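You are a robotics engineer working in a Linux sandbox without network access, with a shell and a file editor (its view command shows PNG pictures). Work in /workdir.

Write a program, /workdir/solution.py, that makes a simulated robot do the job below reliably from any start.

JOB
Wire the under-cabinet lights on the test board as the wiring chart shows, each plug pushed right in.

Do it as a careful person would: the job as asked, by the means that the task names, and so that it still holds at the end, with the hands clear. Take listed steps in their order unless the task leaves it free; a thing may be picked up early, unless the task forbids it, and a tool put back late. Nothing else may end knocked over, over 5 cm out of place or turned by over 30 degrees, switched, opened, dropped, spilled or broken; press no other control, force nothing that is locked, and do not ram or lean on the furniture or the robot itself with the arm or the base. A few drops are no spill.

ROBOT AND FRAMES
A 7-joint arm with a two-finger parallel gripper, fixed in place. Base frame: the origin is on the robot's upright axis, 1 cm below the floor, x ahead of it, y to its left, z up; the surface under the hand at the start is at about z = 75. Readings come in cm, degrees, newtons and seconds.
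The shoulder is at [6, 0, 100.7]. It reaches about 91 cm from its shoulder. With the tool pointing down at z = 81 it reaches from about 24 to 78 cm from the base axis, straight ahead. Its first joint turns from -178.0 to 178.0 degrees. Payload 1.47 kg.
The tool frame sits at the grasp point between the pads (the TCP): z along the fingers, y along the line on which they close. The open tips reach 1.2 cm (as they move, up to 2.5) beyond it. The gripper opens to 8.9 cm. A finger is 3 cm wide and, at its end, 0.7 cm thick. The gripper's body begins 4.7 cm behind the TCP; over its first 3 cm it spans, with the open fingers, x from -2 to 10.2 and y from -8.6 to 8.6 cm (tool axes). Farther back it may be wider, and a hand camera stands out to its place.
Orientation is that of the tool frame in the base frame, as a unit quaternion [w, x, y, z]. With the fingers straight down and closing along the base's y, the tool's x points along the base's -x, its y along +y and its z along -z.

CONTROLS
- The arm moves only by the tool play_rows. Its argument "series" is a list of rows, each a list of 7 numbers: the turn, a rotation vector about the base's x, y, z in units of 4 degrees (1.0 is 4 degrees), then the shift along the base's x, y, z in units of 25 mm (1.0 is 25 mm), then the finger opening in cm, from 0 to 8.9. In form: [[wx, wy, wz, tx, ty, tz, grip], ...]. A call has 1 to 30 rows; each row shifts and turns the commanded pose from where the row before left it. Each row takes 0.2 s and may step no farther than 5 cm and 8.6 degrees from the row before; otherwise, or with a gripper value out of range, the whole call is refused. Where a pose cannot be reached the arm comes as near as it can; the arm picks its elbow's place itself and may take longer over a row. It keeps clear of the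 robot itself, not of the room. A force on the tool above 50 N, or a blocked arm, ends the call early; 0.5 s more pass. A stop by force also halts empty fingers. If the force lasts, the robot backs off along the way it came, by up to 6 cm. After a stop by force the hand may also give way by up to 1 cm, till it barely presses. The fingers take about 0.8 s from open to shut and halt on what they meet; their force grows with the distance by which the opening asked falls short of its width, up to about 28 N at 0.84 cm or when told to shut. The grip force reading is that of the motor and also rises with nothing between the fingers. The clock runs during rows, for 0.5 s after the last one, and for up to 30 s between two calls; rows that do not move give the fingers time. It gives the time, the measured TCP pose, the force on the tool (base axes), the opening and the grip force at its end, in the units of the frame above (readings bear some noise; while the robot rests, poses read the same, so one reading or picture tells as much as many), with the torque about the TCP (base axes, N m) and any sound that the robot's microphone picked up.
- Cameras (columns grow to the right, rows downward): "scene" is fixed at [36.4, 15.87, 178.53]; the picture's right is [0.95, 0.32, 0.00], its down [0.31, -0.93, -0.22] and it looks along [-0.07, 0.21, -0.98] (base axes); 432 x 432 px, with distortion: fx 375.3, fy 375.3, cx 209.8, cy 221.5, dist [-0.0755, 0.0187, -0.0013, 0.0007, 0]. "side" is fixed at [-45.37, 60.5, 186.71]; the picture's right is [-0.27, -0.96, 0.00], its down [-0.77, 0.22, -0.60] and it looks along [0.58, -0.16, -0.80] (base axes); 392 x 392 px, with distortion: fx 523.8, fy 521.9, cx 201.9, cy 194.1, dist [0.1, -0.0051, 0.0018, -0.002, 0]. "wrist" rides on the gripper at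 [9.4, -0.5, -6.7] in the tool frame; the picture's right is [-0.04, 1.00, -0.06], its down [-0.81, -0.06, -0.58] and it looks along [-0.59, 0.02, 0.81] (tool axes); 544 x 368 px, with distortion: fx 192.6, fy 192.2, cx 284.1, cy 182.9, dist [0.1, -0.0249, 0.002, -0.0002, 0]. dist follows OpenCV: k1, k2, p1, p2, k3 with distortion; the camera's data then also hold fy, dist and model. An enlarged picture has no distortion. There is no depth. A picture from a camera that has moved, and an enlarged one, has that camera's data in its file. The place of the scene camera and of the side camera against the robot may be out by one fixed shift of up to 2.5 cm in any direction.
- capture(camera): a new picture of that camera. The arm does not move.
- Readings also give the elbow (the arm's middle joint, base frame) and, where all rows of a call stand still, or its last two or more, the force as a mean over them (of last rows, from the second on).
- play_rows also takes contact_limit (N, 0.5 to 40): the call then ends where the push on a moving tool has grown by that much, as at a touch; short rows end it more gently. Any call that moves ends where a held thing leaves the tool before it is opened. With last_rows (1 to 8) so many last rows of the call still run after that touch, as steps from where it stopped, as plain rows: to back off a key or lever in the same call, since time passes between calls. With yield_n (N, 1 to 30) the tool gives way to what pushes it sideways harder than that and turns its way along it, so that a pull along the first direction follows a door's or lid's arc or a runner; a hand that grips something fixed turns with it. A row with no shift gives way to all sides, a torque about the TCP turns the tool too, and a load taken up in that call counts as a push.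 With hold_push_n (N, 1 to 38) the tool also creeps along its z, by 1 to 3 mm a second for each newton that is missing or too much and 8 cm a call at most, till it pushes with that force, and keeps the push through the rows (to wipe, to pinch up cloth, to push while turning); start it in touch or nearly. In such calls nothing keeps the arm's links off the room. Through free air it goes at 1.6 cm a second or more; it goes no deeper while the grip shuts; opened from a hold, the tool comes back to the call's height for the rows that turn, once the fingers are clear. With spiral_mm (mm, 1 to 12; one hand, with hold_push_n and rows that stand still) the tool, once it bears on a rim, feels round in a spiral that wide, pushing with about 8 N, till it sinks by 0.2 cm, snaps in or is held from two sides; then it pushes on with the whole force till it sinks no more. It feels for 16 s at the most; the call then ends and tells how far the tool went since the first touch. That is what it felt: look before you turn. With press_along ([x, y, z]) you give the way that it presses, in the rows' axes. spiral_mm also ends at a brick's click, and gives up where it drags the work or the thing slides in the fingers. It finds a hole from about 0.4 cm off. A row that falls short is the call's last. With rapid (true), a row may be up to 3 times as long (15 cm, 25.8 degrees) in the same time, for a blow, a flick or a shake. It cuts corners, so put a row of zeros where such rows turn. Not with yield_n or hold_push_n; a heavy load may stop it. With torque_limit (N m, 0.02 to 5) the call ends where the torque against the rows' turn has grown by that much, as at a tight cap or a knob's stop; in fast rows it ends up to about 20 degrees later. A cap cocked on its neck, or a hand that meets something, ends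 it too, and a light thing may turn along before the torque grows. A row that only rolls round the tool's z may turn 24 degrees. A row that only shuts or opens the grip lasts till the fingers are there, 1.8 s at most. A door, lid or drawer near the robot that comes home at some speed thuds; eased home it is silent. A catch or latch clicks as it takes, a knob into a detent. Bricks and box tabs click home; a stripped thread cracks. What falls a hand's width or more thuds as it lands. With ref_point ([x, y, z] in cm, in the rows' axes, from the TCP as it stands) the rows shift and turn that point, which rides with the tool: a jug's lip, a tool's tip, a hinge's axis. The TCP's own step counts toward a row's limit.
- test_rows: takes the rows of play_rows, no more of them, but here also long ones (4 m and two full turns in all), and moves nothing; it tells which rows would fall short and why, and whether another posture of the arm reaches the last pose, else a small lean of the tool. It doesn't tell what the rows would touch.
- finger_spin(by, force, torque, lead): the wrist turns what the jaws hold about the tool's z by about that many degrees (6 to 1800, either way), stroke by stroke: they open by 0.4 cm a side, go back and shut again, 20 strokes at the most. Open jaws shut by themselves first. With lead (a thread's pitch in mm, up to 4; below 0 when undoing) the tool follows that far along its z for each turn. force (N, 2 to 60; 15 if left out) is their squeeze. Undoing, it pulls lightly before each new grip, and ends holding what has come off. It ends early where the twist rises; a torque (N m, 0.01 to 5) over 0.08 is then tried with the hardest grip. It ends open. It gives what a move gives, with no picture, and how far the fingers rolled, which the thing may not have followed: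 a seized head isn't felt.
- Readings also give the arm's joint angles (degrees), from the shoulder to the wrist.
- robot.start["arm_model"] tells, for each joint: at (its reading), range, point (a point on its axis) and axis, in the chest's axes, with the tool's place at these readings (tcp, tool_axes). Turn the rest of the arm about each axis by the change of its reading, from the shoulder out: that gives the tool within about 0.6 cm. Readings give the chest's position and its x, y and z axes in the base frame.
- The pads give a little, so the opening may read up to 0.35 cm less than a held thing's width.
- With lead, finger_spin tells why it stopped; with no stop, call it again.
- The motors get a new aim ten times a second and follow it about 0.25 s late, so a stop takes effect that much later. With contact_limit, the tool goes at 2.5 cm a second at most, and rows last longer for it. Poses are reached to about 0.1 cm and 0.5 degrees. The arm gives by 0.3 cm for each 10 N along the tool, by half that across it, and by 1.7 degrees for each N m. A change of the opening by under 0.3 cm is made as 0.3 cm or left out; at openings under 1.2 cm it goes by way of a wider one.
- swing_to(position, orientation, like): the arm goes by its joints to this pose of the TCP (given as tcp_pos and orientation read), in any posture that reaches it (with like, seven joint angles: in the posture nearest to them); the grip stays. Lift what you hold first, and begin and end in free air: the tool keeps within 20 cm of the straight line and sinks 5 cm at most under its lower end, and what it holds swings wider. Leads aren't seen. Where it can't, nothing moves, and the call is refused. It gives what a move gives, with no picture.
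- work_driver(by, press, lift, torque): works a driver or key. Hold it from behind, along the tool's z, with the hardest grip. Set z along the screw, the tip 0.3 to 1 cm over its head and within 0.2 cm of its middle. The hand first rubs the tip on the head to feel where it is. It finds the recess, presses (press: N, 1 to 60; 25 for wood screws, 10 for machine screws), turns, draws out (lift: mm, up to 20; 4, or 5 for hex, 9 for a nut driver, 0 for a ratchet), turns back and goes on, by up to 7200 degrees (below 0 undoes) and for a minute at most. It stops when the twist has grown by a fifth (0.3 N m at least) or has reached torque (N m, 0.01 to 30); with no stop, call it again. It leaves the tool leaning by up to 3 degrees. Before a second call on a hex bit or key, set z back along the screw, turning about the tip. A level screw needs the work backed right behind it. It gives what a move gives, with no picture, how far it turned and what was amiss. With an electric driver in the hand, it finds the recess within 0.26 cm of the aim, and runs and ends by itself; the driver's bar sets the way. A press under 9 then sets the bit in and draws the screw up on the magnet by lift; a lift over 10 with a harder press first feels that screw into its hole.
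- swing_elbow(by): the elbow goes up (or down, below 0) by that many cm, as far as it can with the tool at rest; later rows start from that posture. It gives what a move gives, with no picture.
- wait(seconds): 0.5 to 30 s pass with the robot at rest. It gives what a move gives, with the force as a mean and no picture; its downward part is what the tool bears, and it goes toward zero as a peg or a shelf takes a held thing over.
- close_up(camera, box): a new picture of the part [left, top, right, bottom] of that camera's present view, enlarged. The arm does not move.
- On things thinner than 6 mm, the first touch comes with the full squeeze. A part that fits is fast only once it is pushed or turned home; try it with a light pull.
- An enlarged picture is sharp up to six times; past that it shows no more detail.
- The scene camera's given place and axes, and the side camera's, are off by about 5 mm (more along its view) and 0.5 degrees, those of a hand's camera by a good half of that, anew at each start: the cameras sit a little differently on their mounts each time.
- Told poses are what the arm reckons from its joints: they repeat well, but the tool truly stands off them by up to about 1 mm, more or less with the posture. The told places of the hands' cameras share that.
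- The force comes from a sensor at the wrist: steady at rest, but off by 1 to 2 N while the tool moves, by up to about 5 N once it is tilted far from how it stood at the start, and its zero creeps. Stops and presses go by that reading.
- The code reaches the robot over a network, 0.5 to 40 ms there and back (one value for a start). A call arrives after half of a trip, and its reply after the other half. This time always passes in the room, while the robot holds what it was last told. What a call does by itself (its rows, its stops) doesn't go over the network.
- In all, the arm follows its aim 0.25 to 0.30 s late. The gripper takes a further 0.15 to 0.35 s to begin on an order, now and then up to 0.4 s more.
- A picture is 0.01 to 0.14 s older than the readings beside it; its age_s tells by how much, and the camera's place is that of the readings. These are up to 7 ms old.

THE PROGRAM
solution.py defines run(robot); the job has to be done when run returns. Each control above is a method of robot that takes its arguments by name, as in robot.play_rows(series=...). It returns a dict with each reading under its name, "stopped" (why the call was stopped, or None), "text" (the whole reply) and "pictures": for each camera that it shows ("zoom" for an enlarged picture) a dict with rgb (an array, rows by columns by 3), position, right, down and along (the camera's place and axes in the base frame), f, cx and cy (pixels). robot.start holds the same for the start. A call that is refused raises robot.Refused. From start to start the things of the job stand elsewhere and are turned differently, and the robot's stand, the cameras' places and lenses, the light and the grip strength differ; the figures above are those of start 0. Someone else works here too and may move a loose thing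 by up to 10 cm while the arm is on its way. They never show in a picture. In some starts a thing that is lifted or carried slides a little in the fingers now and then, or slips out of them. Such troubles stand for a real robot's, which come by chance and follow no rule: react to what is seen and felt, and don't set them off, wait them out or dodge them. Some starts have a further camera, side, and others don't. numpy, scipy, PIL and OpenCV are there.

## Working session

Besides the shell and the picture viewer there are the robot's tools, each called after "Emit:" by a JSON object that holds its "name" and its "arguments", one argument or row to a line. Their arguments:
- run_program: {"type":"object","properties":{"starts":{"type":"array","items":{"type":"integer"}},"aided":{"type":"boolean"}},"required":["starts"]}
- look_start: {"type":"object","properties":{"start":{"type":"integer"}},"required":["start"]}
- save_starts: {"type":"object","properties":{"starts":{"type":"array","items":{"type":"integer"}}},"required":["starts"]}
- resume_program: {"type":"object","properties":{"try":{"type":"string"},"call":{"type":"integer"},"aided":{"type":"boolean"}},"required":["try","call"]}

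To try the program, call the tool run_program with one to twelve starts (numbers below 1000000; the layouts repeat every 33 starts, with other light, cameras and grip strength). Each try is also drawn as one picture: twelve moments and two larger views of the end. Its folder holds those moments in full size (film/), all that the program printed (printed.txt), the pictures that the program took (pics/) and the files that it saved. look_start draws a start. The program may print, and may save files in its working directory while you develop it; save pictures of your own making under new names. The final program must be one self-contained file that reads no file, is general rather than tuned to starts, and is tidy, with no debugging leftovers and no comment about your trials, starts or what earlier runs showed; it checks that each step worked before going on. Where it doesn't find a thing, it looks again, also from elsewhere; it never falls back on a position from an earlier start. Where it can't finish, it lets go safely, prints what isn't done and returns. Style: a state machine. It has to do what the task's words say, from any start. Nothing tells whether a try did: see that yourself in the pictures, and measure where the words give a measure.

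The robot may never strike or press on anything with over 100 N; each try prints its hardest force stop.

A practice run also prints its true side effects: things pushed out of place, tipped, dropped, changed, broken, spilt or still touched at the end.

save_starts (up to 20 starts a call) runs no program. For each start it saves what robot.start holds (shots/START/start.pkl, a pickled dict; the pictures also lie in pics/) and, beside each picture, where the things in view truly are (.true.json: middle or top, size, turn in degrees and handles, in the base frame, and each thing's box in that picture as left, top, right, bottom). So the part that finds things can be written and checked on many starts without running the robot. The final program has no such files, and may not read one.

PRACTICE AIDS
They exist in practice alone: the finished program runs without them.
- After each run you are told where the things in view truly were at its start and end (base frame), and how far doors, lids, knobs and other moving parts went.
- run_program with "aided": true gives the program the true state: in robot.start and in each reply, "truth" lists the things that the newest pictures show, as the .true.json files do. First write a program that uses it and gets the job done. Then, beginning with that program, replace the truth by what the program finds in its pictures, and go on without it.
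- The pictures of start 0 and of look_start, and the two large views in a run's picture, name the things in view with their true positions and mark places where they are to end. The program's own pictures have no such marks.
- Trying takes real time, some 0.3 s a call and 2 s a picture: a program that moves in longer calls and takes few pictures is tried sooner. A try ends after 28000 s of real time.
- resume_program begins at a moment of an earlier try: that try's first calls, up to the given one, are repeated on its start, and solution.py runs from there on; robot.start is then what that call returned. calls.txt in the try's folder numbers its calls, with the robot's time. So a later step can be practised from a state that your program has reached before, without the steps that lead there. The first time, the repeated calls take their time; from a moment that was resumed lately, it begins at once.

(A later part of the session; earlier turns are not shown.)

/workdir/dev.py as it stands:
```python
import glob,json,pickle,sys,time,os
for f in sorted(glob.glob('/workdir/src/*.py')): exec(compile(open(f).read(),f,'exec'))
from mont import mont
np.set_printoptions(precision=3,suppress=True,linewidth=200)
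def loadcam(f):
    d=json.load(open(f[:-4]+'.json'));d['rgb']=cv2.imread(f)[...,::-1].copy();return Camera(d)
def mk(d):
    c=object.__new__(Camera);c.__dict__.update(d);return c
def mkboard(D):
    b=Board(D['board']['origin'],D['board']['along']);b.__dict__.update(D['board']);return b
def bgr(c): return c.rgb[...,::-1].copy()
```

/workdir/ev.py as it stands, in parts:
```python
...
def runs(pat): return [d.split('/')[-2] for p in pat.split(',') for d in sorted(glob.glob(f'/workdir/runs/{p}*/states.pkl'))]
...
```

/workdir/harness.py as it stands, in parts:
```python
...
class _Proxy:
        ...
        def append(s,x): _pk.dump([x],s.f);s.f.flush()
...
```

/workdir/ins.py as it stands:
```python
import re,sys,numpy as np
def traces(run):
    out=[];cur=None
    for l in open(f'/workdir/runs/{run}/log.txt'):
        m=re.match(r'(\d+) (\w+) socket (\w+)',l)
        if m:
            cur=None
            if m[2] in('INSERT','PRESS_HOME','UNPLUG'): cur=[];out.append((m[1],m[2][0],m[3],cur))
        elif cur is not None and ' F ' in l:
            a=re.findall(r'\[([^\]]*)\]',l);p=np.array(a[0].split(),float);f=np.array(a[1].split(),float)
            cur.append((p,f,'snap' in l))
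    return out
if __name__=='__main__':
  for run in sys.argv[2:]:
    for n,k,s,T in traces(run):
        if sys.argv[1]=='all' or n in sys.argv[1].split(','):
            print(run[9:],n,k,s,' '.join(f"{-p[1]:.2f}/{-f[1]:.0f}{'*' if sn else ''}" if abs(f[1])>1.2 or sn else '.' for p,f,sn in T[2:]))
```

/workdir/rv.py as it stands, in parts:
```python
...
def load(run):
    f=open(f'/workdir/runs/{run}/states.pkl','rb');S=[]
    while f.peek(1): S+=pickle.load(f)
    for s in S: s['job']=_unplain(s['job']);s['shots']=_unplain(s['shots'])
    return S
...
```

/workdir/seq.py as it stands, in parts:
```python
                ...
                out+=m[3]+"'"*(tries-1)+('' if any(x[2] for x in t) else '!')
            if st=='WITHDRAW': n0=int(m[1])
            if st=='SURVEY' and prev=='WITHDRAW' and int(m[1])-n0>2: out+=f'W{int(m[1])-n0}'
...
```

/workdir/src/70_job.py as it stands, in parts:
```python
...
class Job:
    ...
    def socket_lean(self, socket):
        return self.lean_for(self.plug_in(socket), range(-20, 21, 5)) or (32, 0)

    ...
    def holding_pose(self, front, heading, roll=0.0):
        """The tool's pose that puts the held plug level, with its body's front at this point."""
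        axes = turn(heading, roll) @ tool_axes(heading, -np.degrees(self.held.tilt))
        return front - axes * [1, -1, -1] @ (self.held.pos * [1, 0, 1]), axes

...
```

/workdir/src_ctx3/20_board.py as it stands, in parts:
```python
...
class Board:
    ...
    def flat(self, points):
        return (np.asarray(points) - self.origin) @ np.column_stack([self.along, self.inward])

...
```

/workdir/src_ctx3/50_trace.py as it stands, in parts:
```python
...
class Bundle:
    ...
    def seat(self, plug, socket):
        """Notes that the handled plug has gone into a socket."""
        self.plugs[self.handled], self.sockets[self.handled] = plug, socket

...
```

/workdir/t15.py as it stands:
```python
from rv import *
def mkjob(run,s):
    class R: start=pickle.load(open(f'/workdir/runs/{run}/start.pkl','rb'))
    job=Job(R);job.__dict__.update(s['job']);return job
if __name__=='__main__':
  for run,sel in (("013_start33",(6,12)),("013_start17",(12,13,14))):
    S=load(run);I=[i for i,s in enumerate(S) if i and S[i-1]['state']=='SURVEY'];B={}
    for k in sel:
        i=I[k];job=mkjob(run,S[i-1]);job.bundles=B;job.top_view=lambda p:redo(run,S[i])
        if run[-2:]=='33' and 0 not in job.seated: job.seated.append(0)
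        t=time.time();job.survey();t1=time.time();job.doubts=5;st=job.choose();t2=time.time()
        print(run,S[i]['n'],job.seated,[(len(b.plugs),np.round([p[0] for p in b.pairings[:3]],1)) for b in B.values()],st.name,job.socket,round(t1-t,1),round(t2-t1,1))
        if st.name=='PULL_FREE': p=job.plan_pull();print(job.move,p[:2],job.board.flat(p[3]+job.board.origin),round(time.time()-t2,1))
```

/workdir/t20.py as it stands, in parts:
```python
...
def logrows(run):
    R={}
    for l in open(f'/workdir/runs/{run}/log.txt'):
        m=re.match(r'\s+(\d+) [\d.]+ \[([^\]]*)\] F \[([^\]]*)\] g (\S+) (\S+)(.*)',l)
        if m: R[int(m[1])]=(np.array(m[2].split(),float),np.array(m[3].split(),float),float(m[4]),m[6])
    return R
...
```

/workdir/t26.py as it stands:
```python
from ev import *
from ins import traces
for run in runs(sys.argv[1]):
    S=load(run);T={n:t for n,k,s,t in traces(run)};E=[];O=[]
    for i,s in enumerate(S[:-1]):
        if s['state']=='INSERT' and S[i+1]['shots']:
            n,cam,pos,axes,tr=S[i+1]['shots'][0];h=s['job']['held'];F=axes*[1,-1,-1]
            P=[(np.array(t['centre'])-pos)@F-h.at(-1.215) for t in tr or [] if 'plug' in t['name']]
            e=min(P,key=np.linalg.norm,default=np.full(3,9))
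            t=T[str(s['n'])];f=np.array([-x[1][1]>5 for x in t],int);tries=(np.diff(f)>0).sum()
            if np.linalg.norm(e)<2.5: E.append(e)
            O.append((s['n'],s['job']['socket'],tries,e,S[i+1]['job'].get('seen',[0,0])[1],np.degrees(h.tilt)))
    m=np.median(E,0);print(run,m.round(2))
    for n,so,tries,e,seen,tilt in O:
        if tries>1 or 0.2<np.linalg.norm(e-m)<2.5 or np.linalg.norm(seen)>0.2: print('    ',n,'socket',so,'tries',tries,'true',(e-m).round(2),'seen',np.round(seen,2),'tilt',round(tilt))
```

```bash
cd /workdir; python3 seq.py 022; python3 t26.py 022; python3 rv.py 022_start62 0,2,4,6,8,10,12,14,17,20,24,29
```

```text
start61  [0]<b0,5><w0,4>7 [1]<b0,5><w0,4>10' [2]<b0,5><w0,4>5 [3]<b0,5><w0,4>9 [4]<b0,5><w0,4>F [5]<b0,5><w0,4>6 [6]<b0,5><w0,4>3 [7]<b0,6><w0,4>2 [8]<w0,4>4 [9]<w0,4>1 [10]<w0,4>0 [11]8 [12]11 [13]  4.2 274 MB [+++++] depth -0.1 -0.0
start62  [0]9 [1]11 [2]<w0,4>5 [3]<w0,1>ip [4]<w0,1>2 [5]<w0,1>0 [6]<w0,1>F [7]<w0,1>10 [8]<w0,2>F [9]<w0,2>1 [10]<w0,2>3 [11]<w0,2> [12]<w0,2>F [13]F [14]F [15]ip [16]6 [17]F [18]4 [19]F [20]F [21]W6<w1,2> [22]<w1,2>7 [23] [24] [25]UL [26]ip [27]F [28]<w2,7>F [29]7 [30]  4.9 292 MB [(-1, 11), ++++] depth 0.0 0.1
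start63  [0]<b0,4>11 [1]<b0,4>10 [2]<b0,4>7 [3]<b0,4>8 [4]<b0,4>9 [5]<b0,5>5 [6]<b0,4>6 [7]<b0,4>3 [8]<b0,5>2 [9]4 [10]1 [11]0 [12]  5.0 290 MB [+++++] depth 0.0 0.1
start64  [0]9 [1]5 [2]F [3]6 [4]3 [5]4 [6]2 [7]10 [8] [9]F [10]7 [11]11 [12]8 [13]1 [14]0 [15]  5.5 279 MB [+++++] depth 0.0 0.1
start65  [0]4 [1]2 [2]6 [3]3 [4]9 [5]7 [6]F [7]10 [8]F [9]F [10]L [11] [12]<b0,5>5 [13]<b5,41>11 [14]F [15]8 [16]1 [17]0 [18]  4.6 282 MB [+++++] depth 0.0 0.1
start67  [0]11' [1]8' [2]10' [3]7 [4]9' [5]5 [6]F [7]6 [8]3' [9]2 [10]4 [11]1 [12]0 [13]  4.3 281 MB [+++++] depth -0.3 -0.2
start165  [0]<w0,3>0 [1]<w0,3>1 [2]<w0,3>9 [3]3 [4]6 [5]F [6]F [7]4 [8]2 [9]5 [10]8 [11]11 [12]7 [13]F [14]10 [15]  5.5 286 MB [+++++] depth -0.1 0.1
022_start165 [0.07 0.17 0.1 ]
022_start61 [-0.    0.05  0.  ]
     144 socket 10 tries 2 true [ 0.09 -0.03 -0.16] seen [ 0.01 -0.   -0.01] tilt 0
022_start62 [ 0.04 -0.01 -0.01]
022_start63 [ 0.06 -0.02 -0.12]
022_start64 [ 0.06 -0.    0.02]
022_start65 [ 0.03 -0.01  0.01]
022_start67 [-0.15  0.09  0.04]
     103 socket 11 tries 2 true [-10.73  23.43  -4.29] seen [-0.08  0.    0.06] tilt 0
     152 socket 8 tries 2 true [-5.77  8.02 -4.29] seen [-0.04  0.    0.03] tilt 0
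     200 socket 10 tries 2 true [0.01 0.03 0.06] seen [-0.19  0.    0.15] tilt -1
     289 socket 9 tries 2 true [-0.04  0.   -0.03] seen [-0.15  0.    0.11] tilt 0
     446 socket 3 tries 2 true [-0.09 -0.   -0.07] seen [-0.06  0.    0.04] tilt -1
```

View /workdir/v/a.png

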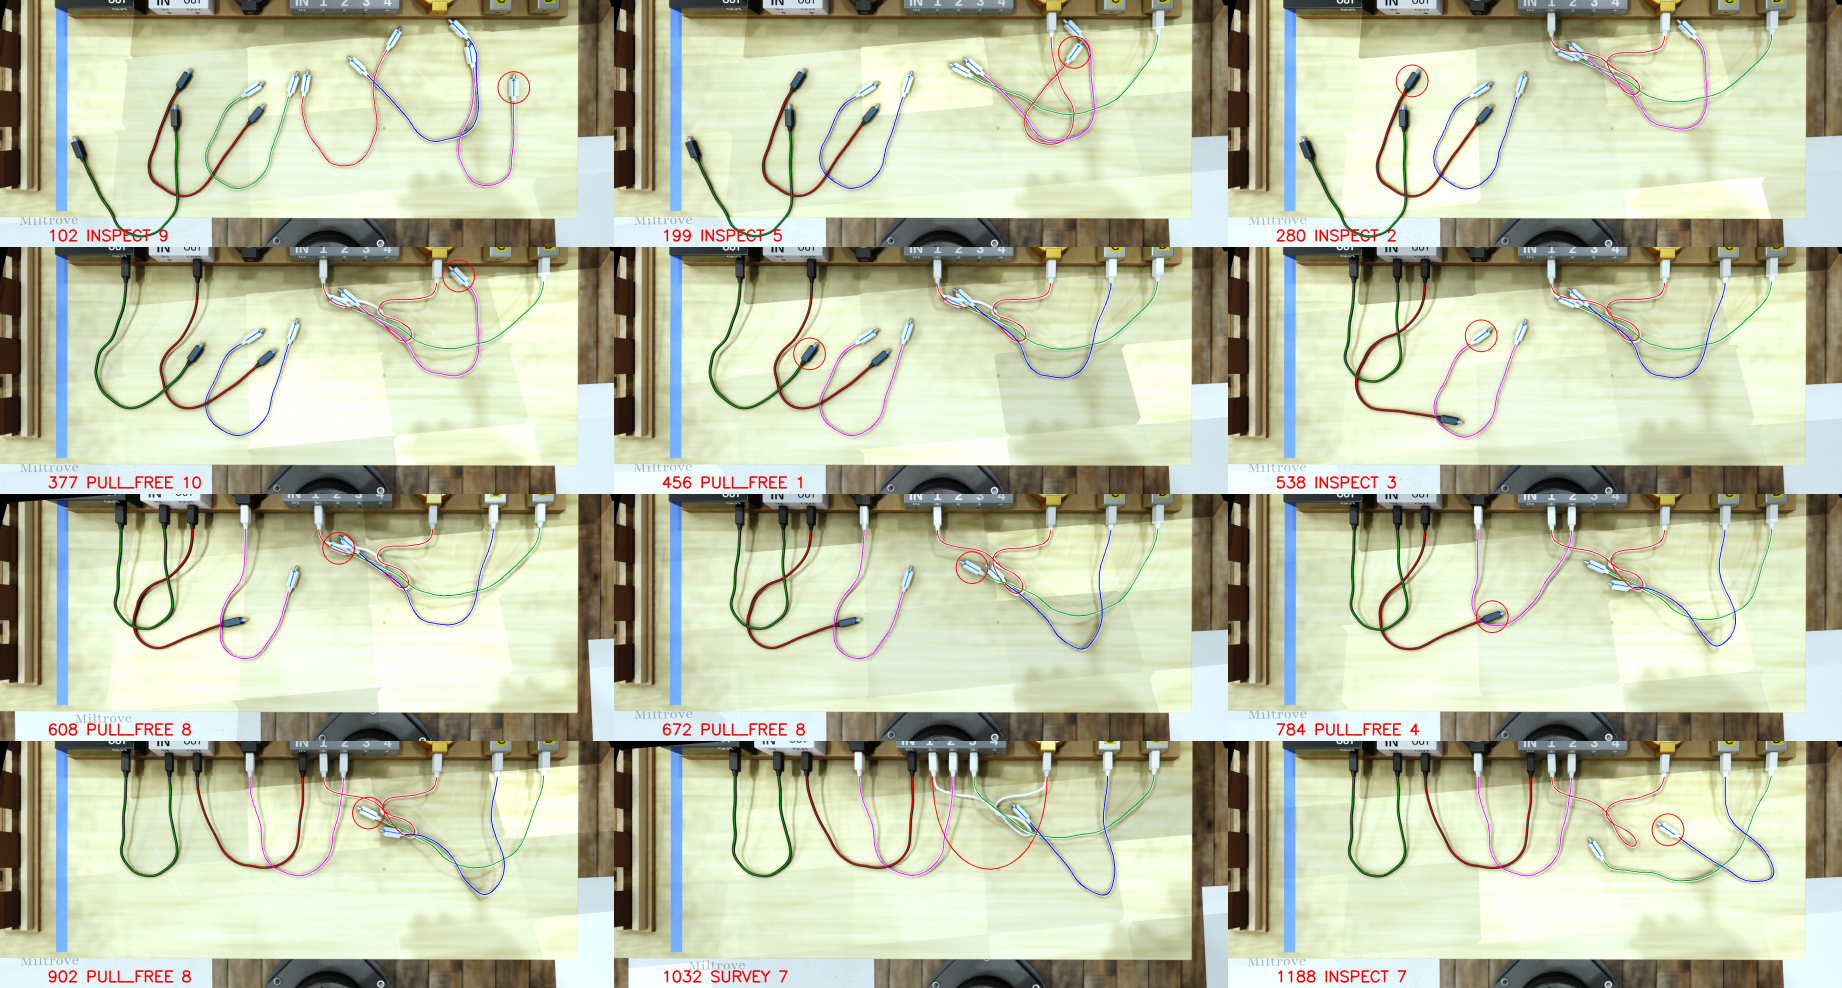

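```bash
cd /workdir && cat > ctx.py <<'EOF'
import re,sys
# ctx.py run STATE before after [which]
L=open(f'/workdir/runs/{sys.argv[1].replace("_","_start")}/log.txt').read().split('\n');k=0
for i,l in enumerate(L):
    if sys.argv[2] in l and not ('WITHDRAW' in l and ('SURVEY' in L[i+2] or 'SURVEY' in L[i+1])):
        if len(sys.argv)<6 or k==int(sys.argv[5]): print('\n'.join(re.sub(r'^ (\d+) [\d.]+ ',r'\1 ',re.sub(' +',' ',x)).split(': the force')[0][:120] for x in L[i-int(sys.argv[3]):i+int(sys.argv[4])]))
        k+=1
EOF
python3 ctx.py 022_65 LAY_DOWN 9 6; python3 ctx.py 022_62 WITHDRAW 5 7; python3 ctx.py 022_62 UNPLUG 0 14
cat > t28.py <<'EOF'
from ev import *
from t20 import logrows
A=[]
for run in runs(sys.argv[1]):
    S=load(run);R=logrows(run);E=[]
    for i,s in enumerate(S[:-1]):
        if s['state']=='INSERT' and S[i+1]['state']=='WITHDRAW':
            job=mkjob(run,s);b=job.board;seat,axes=job.holding_pose(b.sockets[job.socket],b.inward,job.socket_lean(job.socket)[1])
            r=R[S[i+1]['n']-1];E.append(r[0]-np.append(b.flat(seat),seat[2]-job.table_z))
    print(run,np.mean(E,0).round(2),np.std(E,0).round(2),(np.array(E)[:,2]*100).round().astype(int));A+=E
print(np.mean(A,0),np.std(A,0))
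EOF
python3 t28.py 020,021,022;  python3 rv.py 022_start65 6,8,9,10,11,12
```

```text
474 [ 32.25 -22.37 7.36] F [-0.4 -0.3 0.1] g 1.72 0.1 stops so far: 1
475 [ 32.37 -22.45 4.15] F [-0.2 -0.2 0. ] g 1.72 0.1 stops so far: 1
476 [ 32.36 -22.49 3.93] F [-0.2 -0.3 0. ] g 1.72 0.0 stops so far: 1
477 [ 32.31 -22.45 2.67] F [-0.3 -0.4 0.2] g 1.72 0.1 stops so far: 1
478 [ 32.3 -22.46 2.68] F [-0.4 -0.2 0.1] g 1.16 28.2 stops so far: 1
 = [ 1.75 0. -2.17] 0.14479890210475016
478 CARRY socket 5 t 566.7
479 [ 32.28 -22.48 7.05] F [-0.2 -0.3 -0.2] g 1.16 28.1 stops so far: 1
480 [ 27.78 -18.47 6.99] F [-0.4 -0.2 -0.1] g 1.16 28.2 out of reach, approached as far as the arm can: row 13 (row 13: 
480 LAY_DOWN socket 5 t 572.2
481 [ 32.27 -22.57 7.04] F [-0.2 -0.2 -0.2] g 1.16 27.5 stops so far: 1
482 [ 32.22 -22.5 2.82] F [-0.4 -0.3 0.1] g 1.16 27.8 stops so far: 1
483 [ 32.23 -22.5 2.83] F [-0.4 -0.3 0. ] g 1.16 27.9 stops so far: 1
484 [ 32.23 -22.5 2.83] F [-0.4 -0.2 0.1] g 1.76 0.1 stops so far: 1
484 WITHDRAW socket 5 t 580.4
909 [ 35.18 -20.49 3.15] F [-0. 0.5 -1.2] g 0.32 28.0
910 [ 37.93 -19.25 3.12] F [-1.4 0.7 -1.1] g 0.32 27.9
911 [ 37.93 -19.26 3.13] F [-1.2 0.5 -1.2] g 0.32 27.8
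912 [ 37.92 -19.25 3.13] F [-0.8 0.5 -1. ] g 1.31 0.0
 = [(np.int64(20), 0), (np.int64(18), 60)] cpu 0.8
912 WITHDRAW socket 8 t 961.9
913 [ 37.86 -19.15 12.98] F [-1.5 3.1 -2.5] g 1.37 0.4 stopped in row 14
914 [37.94 -7.53 8.96] F [-0.4 0.3 -0.2] g 1.31 0.1
915 [37.94 -7.55 8.99] F [-0.5 0.1 -0.4] g 6.99 0.3
916 [37.99 -7.61 9.01] F [-0.7 0.5 -0.6] g 6.99 0.0
917 [ 38.01 -15.51 22.83] F [-0.6 0.7 -0.7] g 6.99 0.0
918 [ 38.02 -15.56 24.85] F [-0.5 0.7 -0.8] g 6.99 0.1
1055 UNPLUG socket 7 t 1060.3
1056 [17.06 -1.84 9.37] F [ 0. 0.3 -0.8] g 2.17 0.0
1057 [17.02 -1.84 7.29] F [-0. 0.5 -1.1] g 2.17 0.1
1058 [17.08 -1.79 6.06] F [-0.2 0.6 -0.8] g 2.17 0.0
1059 [17.07 -1.82 5.84] F [ 0. 0.4 -0.5] g 2.17 0.0
1060 [17.07 -1.8 4.58] F [-0.3 0. -0.7] g 2.17 0.1
1061 [17.09 -1.8 4.58] F [-0. -1.1 1.1] g 1.16 27.9
1062 [17.1 -4.91 4.47] F [ 0. 0.6 -0.9] g 1.16 28.5 heard: pop
1062 LAY_DOWN socket 7 t 1079.4
1063 [17.14 -4.97 6.71] F [ 0.3 0.7 -1.4] g 1.16 28.3
1064 [ 17.88 -12.28 6.73] F [ 0.4 0.3 -0.7] g 1.16 27.7
1065 [ 17.83 -12.29 2.65] F [ 0.4 0.5 -1. ] g 1.16 27.9
1066 [ 17.82 -12.29 2.68] F [ 0.4 0.8 -0.6] g 1.16 27.7
1067 [ 17.82 -12.29 2.68] F [ 0.3 0.9 -0.6] g 1.77 0.7
020_start12 [-0.02  0.02  0.03] [0.02 0.04 0.04] [ 1 -2  5 13  1  4  2  4  0 11  2 -1]
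020_start14 [0.03 0.03 0.02] [0.03 0.03 0.08] [ -2  -6   5  -7 -10   6 -10  17   8   8   9   0]
020_start16 [ 0.01 -0.   -0.  ] [0.02 0.05 0.07] [  0  18  -2  -3   2   2  -1 -12  -8  -1   0   1]
020_start17 [ 0.1  -0.07 -0.2 ] [0.04 0.07 0.11] [ -7 -15 -20 -26 -15 -26   1 -19 -10 -33 -34 -36]
020_start18 [-0.05 -0.01  0.04] [0.03 0.03 0.12] [ -4   9   3  -3   8  11 -11   8  -3  31 -15  10]
020_start19 [-0.01 -0.01  0.05] [0.02 0.04 0.11] [  1  -2   3  36 -10   7  -2   1  -1   9   3  17]
020_start20 [-0.   -0.01  0.07] [0.01 0.05 0.1 ] [ 4  4 -2  1 24 25 24  4  5  5 -5 -1]
021_start54 [-0.04 -0.   -0.01] [0.02 0.04 0.04] [ 2 -1  6  0 -1 -5  1  7 -5 -2 -3 -6]
021_start55 [-0.01  0.01  0.08] [0.02 0.03 0.11] [-3 -3  5 -2  0 23  2 27  1  3 24 20]
021_start56 [ 0.05  0.03 -0.01] [0.05 0.08 0.08] [  1  -7  -2   0  -8 -16  -4  -1   4  -6  12  13]
021_start57 [ 0.03 -0.03 -0.08] [0.02 0.05 0.04] [ -7  -8  -3  -2  -4  -5  -9  -6 -11  -7 -15 -16]
021_start58 [0.   0.03 0.01] [0.03 0.04 0.05] [ 8  0  2 -1 -1 -4  4  7  2  8 -6 -7]
021_start59 [-0.03 -0.09  0.13] [0.03 0.05 0.1 ] [ 3 32  9 19 12 30 18 20  0  2  4 11]
021_start60 [0.01 0.02 0.09] [0.02 0.03 0.04] [ 5 10  2 12 12 14 14 12 12  1  7 10]
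022_start165 [-0.02 -0.02 -0.02] [0.02 0.04 0.04] [-9 -8  3 -3  4 -1 -7 -4 -3  0 -1  4]
022_start61 [-0.02 -0.03  0.09] [0.02 0.08 0.08] [11 28  7 19  6  5 -4  2  7 -1 17 10]
022_start62 [ 0.01  0.03 -0.01] [0.02 0.02 0.02] [-1  3 -1 -2 -2 -5  2  4  0 -2  0 -1]
022_start63 [0.01 0.02 0.05] [0.02 0.03 0.03] [4 0 7 7 1 7 8 6 8 5 3 1]
022_start64 [-0.   -0.   -0.02] [0.01 0.03 0.02] [-1 -2 -3  2 -4 -4  0 -2  0  0 -6 -5]
022_start65 [ 0.05  0.   -0.02] [0.02 0.04 0.04] [-7 -7  1  2  0 -1 -2  4 -4 -4 -9  0]
022_start67 [-0.   -0.07  0.22] [0.07 0.05 0.11] [33 34 19 23 38 20 13 34  6 23  1 15]
[ 0.005 -0.008  0.025] [0.045 0.057 0.111]
```

View /workdir/v/a.png

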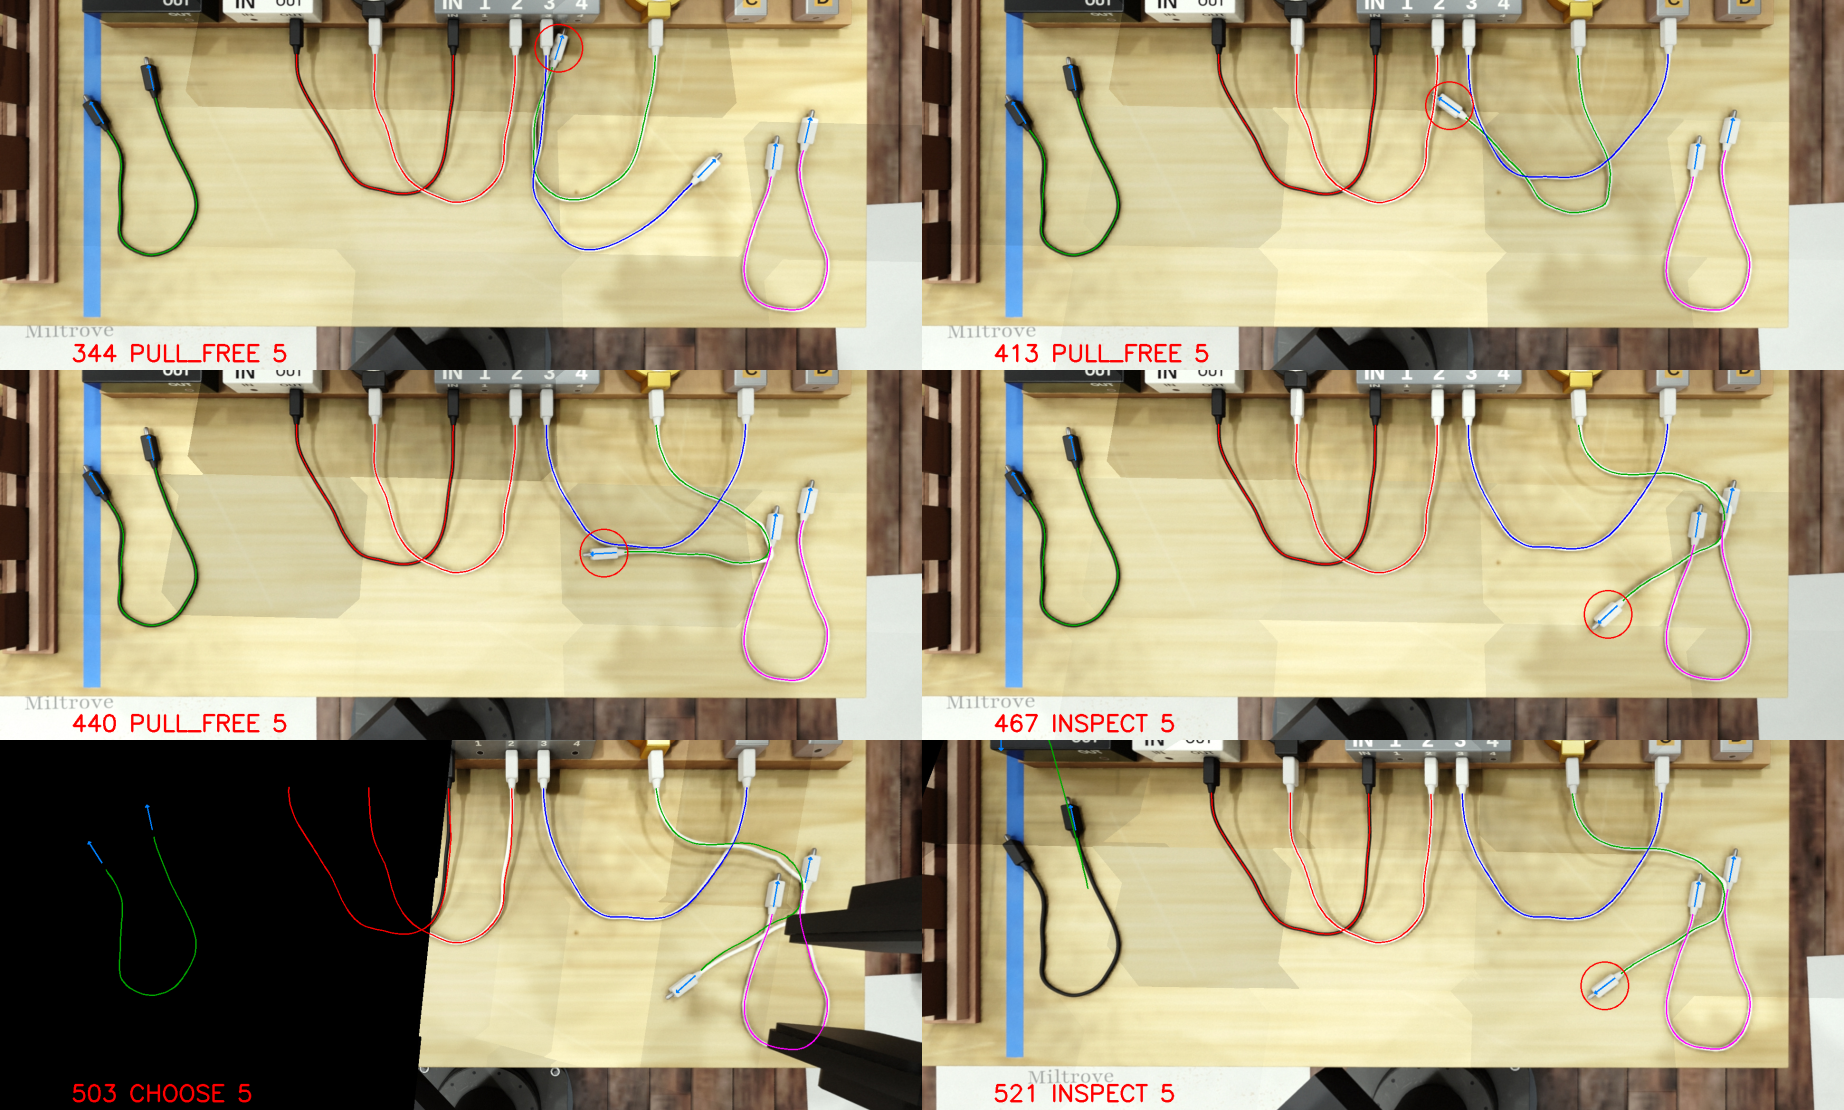

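```bash
cd /workdir && ls && cat src/10_core.py
```

```text
__pycache__
base.py
board.py
boards.pkl
build.sh
ctx.py
dev.py
e2.py
e3.py
e4.py
e5.py
ed.py
ev.py
exp.sh
fin.py
fits.pkl
harness.py
ins.py
lg.sh
mk.sh
mont.py
pics
runs
rv.py
seq.py
shots
sock.py
sock0.pkl
sock10.pkl
sock13.pkl
sock21.pkl
sock38.pkl
solution.py
src
src_ctx3
start0
t1.py
t10.py
t11.py
t12.py
t13.py
t14.py
t15.py
t16.py
t17.py
t18.py
t2.py
t20.py
t21.py
t22.py
t23.py
t24.py
t25.py
t26.py
t27.py
t28.py
t3.py
t4.py
t5.py
t6.py
t7.py
t8.py
t9.py
tv.py
v
import enum
import functools
import heapq
import itertools

import cv2
import numpy as np
from scipy import ndimage as ndi
from scipy.optimize import least_squares, linear_sum_assignment
from scipy.sparse.csgraph import dijkstra
from scipy.spatial import cKDTree
from scipy.spatial.transform import Rotation

UP = np.array([0.0, 0.0, 1.0])
SHOULDER = np.array([6.0, 0.0, 100.7])
NOMINAL_TABLE_Z = 74.5
TIP_REACH = 2.5
FINGER_HALF_WIDTH = 1.5
FINGER_THICKNESS = 0.7


def unit(v):
    return v / np.linalg.norm(v, axis=-1, keepdims=True)


def turn(axis, degrees):
    return Rotation.from_rotvec(unit(np.asarray(axis, float)) * np.radians(degrees)).as_matrix()


def sample(image, px, outside=None):
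    """Bilinear samples of an image at a 2-D array of (column, row) places."""
    px = np.asarray(px, np.float32)
    mode = cv2.BORDER_REPLICATE if outside is None else cv2.BORDER_CONSTANT
    return cv2.remap(image, px[..., 0], px[..., 1], cv2.INTER_LINEAR, borderMode=mode, borderValue=outside or 0)


def shifted(image, dx, dy):
    """The image as seen from (dx, dy) further on."""
    return cv2.warpAffine(image, np.array([[1, 0, -dx], [0, 1, -dy]], float), image.shape[1::-1],
                          borderMode=cv2.BORDER_REPLICATE)


def run_along(line):
    """The distance along a polyline to each of its points."""
    return np.append(0, np.cumsum(np.linalg.norm(np.diff(line, axis=0), axis=1)))


def points_at(line, distances):
    return np.column_stack([np.interp(distances, run_along(line), column) for column in np.transpose(line)])


def evenly(line, spacing):
    length = run_along(line)[-1]
    return points_at(line, np.linspace(0, length, int(length / spacing) + 2))


def wrapped(angle):
    return (angle + np.pi) % (2 * np.pi) - np.pi


def bearing(v):
    return np.arctan2(v[..., 1], v[..., 0])


def disc(radius):
    size = 2 * int(round(radius)) + 1
    return cv2.getStructuringElement(cv2.MORPH_ELLIPSE, (size, size))


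class Camera:
    """A picture with the pose and the lens of the camera that took it."""

    def __init__(self, picture):
        self.rgb = np.asarray(picture["rgb"])
        self.size = np.array(self.rgb.shape[1::-1])
        self.pos = np.array(picture["position"], float)
        left, _, right = np.linalg.svd(np.array([picture["right"], picture["down"], picture["along"]], float))
        self.axes = left @ right
        self.focal = np.array([picture["f"], picture.get("fy", picture["f"])], float)
        self.centre = np.array([picture["cx"], picture["cy"]], float)
        self.dist = np.array(picture.get("dist", np.zeros(5)), float)

    def placed(self, pos, axes):
        other = object.__new__(Camera)
        other.__dict__.update(self.__dict__, pos=pos, axes=axes)
        return other

    def project(self, points):
        q = (np.asarray(points, float) - self.pos) @ self.axes.T
        xy = q[..., :2] / np.maximum(q[..., 2:], 1e-3)
        if self.dist.any():
            k1, k2, p1, p2, k3 = self.dist
            x, y = xy[..., 0], xy[..., 1]
            r2 = np.minimum(x * x + y * y, 3.0)
            gain = 1 + k1 * r2 + k2 * r2 ** 2 + k3 * r2 ** 3
            xy = np.stack([x * gain + 2 * p1 * x * y + p2 * (r2 + 2 * x * x),
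                           y * gain + p1 * (r2 + 2 * y * y) + 2 * p2 * x * y], -1)
        return xy * self.focal + self.centre

    def ray(self, px):
        """Viewing directions of pixels of an enlarged (undistorted) picture."""
        xy = (np.asarray(px, float) - self.centre) / self.focal
        return unit(np.concatenate([xy, np.ones_like(xy[..., :1])], -1) @ self.axes)

    def on_plane(self, px, point, normal=UP):
        ray = self.ray(px)
        return self.pos + ray * (((point - self.pos) @ normal) / (ray @ normal))[..., None]

    def margin(self, px):
        """How far pixels lie inside the picture."""
        return np.minimum(px, self.size - 1 - px).min(-1)


def tool_axes(forward, pitch=0.0):
    """Fingers down with the camera's side toward `forward`, leaning that way by `pitch` degrees."""
    f = unit(np.array([forward[0], forward[1], 0.0]))
    c, s = np.cos(np.radians(pitch)), np.sin(np.radians(pitch))
    x, z = f * c + UP * s, f * s - UP * c
    return np.column_stack([x, np.cross(z, x), z])


def tip_drop(axes):
    """How far the fingertips' lowest corner lies below the TCP."""
    return -TIP_REACH * axes[2, 2] + FINGER_HALF_WIDTH * abs(axes[2, 0])


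class Hand:
    """The robot's controls, in terms of poses of the tool and of its camera."""

    def __init__(self, robot):
        self.robot = robot
        self.reading = robot.start
        self.grip = min(8.9, robot.start["finger_gap"])
        self.aim_pos, self.aim_axes = self.pos, self.axes
        self.lens = Camera(robot.start["pictures"]["wrist"])
        self.eye_pos = self.axes.T @ (self.lens.pos - self.pos)
        self.eye_axes = self.lens.axes @ self.axes
        model = robot.start["arm_model"]
        joints, tool_z = np.array(model["point"]), np.array(model["axis"][6])
        flange = np.array(model["tcp"]) - joints[5]
        self.hand_length = flange @ tool_z
        self.wrist_offset = np.linalg.norm(flange - tool_z * self.hand_length)
        self.arm_length = np.linalg.norm(joints[3] - joints[1]) + np.linalg.norm(joints[5] - joints[3])

    @property
    def pos(self):
        return np.array(self.reading["tcp_pos"], float)

    @property
    def axes(self):
        w, x, y, z = self.reading["orientation"]
        return Rotation.from_quat([x, y, z, w]).as_matrix()

    @property
    def force(self):
        return np.array(self.reading["wrist_force"], float)

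    @property
    def gap(self):
        return self.reading["finger_gap"]

    def stretch(self, pos, axes):
        """The wrist's distance from the shoulder at this pose, as a share of the arm's length."""
        q = pos - axes[:, 2] * self.hand_length - SHOULDER
        along = q @ axes[:, 2]
        across = np.linalg.norm(q - along * axes[:, 2]) - self.wrist_offset
        return np.hypot(along, across) / self.arm_length

    def reaches(self, pos, axes):
        return 0.2 < self.stretch(pos, axes) < 0.975

    def play(self, rows, **options):
        """Runs rows and keeps track of the commanded pose; False if something stopped them."""
        for i in range(0, len(rows), 30):
            self.reading = self.robot.play_rows(series=rows[i:i + 30], **options)
            if self.reading["stopped"] or "out of reach" in self.reading["text"]:
                self.aim_pos, self.aim_axes = self.pos, self.axes
                return False
            for row in np.array(rows[i:i + 30]):
                self.aim_pos = self.aim_pos + row[3:6] * 2.5
                self.aim_axes = Rotation.from_rotvec(np.radians(row[:3] * 4)).as_matrix() @ self.aim_axes
            if np.linalg.norm(self.force) < 2.5 and np.any(np.array(rows)[:, :6]):
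                share = 0.5 if np.linalg.norm(self.pos - self.aim_pos) < 0.2 else 1.0
                lag = Rotation.from_matrix(self.axes @ self.aim_axes.T).as_rotvec()
                self.aim_pos = self.aim_pos + share * (self.pos - self.aim_pos)
                self.aim_axes = Rotation.from_rotvec(share * lag).as_matrix() @ self.aim_axes
        return True

    def rows(self, poses, step):
        pos, axes, rows = self.aim_pos, self.aim_axes, []
        for next_pos, next_axes in poses:
            shift = next_pos - pos
            spin = np.degrees(Rotation.from_matrix(next_axes @ axes.T).as_rotvec())
            n = int(np.ceil(max(1, np.linalg.norm(shift) / step, np.linalg.norm(spin) / 8)))
            rows += [[*map(float, spin / n / 4), *map(float, shift / n / 2.5), float(self.grip)]] * n
            pos, axes = next_pos, next_axes
        return rows

    def still(self, count):
        return [[0.0] * 6 + [float(self.grip)]] * count

    def move(self, pos, axes=None, step=4.0, rest=0, via=(), **options):
        """Goes in straight lines by way of the poses `via`; False if something stopped it."""
        goal = (pos, self.aim_axes if axes is None else axes)
        return self.play(self.rows([*via, goal], step) + self.still(rest), **options)

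    def travel(self, pos, axes, **options):
        """A move that turns the tool the way round which keeps the last joint off its stop."""
        def twist(p, r):
            return wrapped(bearing(r[:, 0]) - bearing(p - SHOULDER)) + bearing(p - SHOULDER)

        half = np.degrees(twist(pos, axes) - twist(self.aim_pos, self.aim_axes)) / 2
        via = [((self.aim_pos + pos) / 2, turn(UP, half) @ self.aim_axes)] if abs(half) > 70 else []
        return self.move(pos, axes, via=via, **options)

    def viewpoint(self, eye, axes):
        """The tool's pose with the camera at `eye`, leaning away from the robot as far as the reach demands."""
        outward = unit((eye - SHOULDER) * [1, 1, 0])
        for lean in range(0, 45, 5):
            leaning = turn(np.cross(outward, UP), lean) @ axes
            if self.stretch(eye - leaning @ self.eye_pos, leaning) < 0.96:
                break
        return eye - leaning @ self.eye_pos, leaning

    def raise_elbow(self):
        """Brings an elbow that has wandered to one side back over the arm; only in free air."""
        joints = list(self.reading["joint angles"])
        if abs(joints[2]) > 12:
            joints[0], joints[2], joints[4] = float(np.degrees(bearing(self.pos - SHOULDER))), 0, 0
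            try:
                self.reading = self.robot.swing_to(position=self.reading["tcp_pos"], like=joints,
                                                   orientation=self.reading["orientation"])
            except self.robot.Refused:
                self.reading = self.robot.swing_elbow(by=30)
            self.aim_pos, self.aim_axes = self.pos, self.axes
            self.play(self.still(1))

        self.grip = opening
        self.play(self.still(2))

    def eye(self, pos=None, axes=None):
        """The wrist camera as it stands at a pose of the tool, or at the present one."""
        pos, axes = (self.pos, self.axes) if pos is None else (pos, axes)
        return self.lens.placed(pos + axes @ self.eye_pos, self.eye_axes @ axes.T)

    def close_up(self, targets, room):
        """An enlarged wrist picture of some points and `room` cm round them, with its pose as the robot tells it."""
        points = np.reshape(targets, (-1, 1, 3)) + np.vstack([np.eye(3), -np.eye(3)]) @ self.eye().axes * room
        px = np.clip(self.eye().project(points.reshape(-1, 3)), 0, self.lens.size)
        half = self.lens.size / 2 * np.clip((np.ptp(px, axis=0) / self.lens.size).max(), 1 / 6, 0.8)
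        return self.enlarge((px.min(0) + px.max(0)) / 2, half)

    def tiles(self, points, zoom):
        """Overlapping enlarged wrist pictures that together show these points."""
        px = self.eye().project(points)
        px = px[self.lens.margin(px) > 0]
        half = self.lens.size / 2 / np.clip(zoom, 1.25, 6)
        counts = np.ceil(np.ptp(px, axis=0) / (1.7 * half))
        pitch = np.ptp(px, axis=0) / counts
        cells = np.unique(np.minimum((px - px.min(0)) // pitch, counts - 1), axis=0)
        return [self.enlarge(px.min(0) + (cell + 0.5) * pitch, half) for cell in cells]

    def enlarge(self, middle, half):
        middle = np.clip(middle, half, self.lens.size - half)
        box = [int(round(x)) for x in (*(middle - half), *(middle + half))]
        return Camera(self.robot.close_up(camera="wrist", box=box)["pictures"]["zoom"])


def corrected(camera, mount):
    """The camera with the error of its mount (a shift and a turn in its own axes) taken out."""
    return camera.placed(camera.pos + mount[:3] @ camera.axes,
                         Rotation.from_rotvec(mount[3:]).as_matrix().T @ camera.axes)
```

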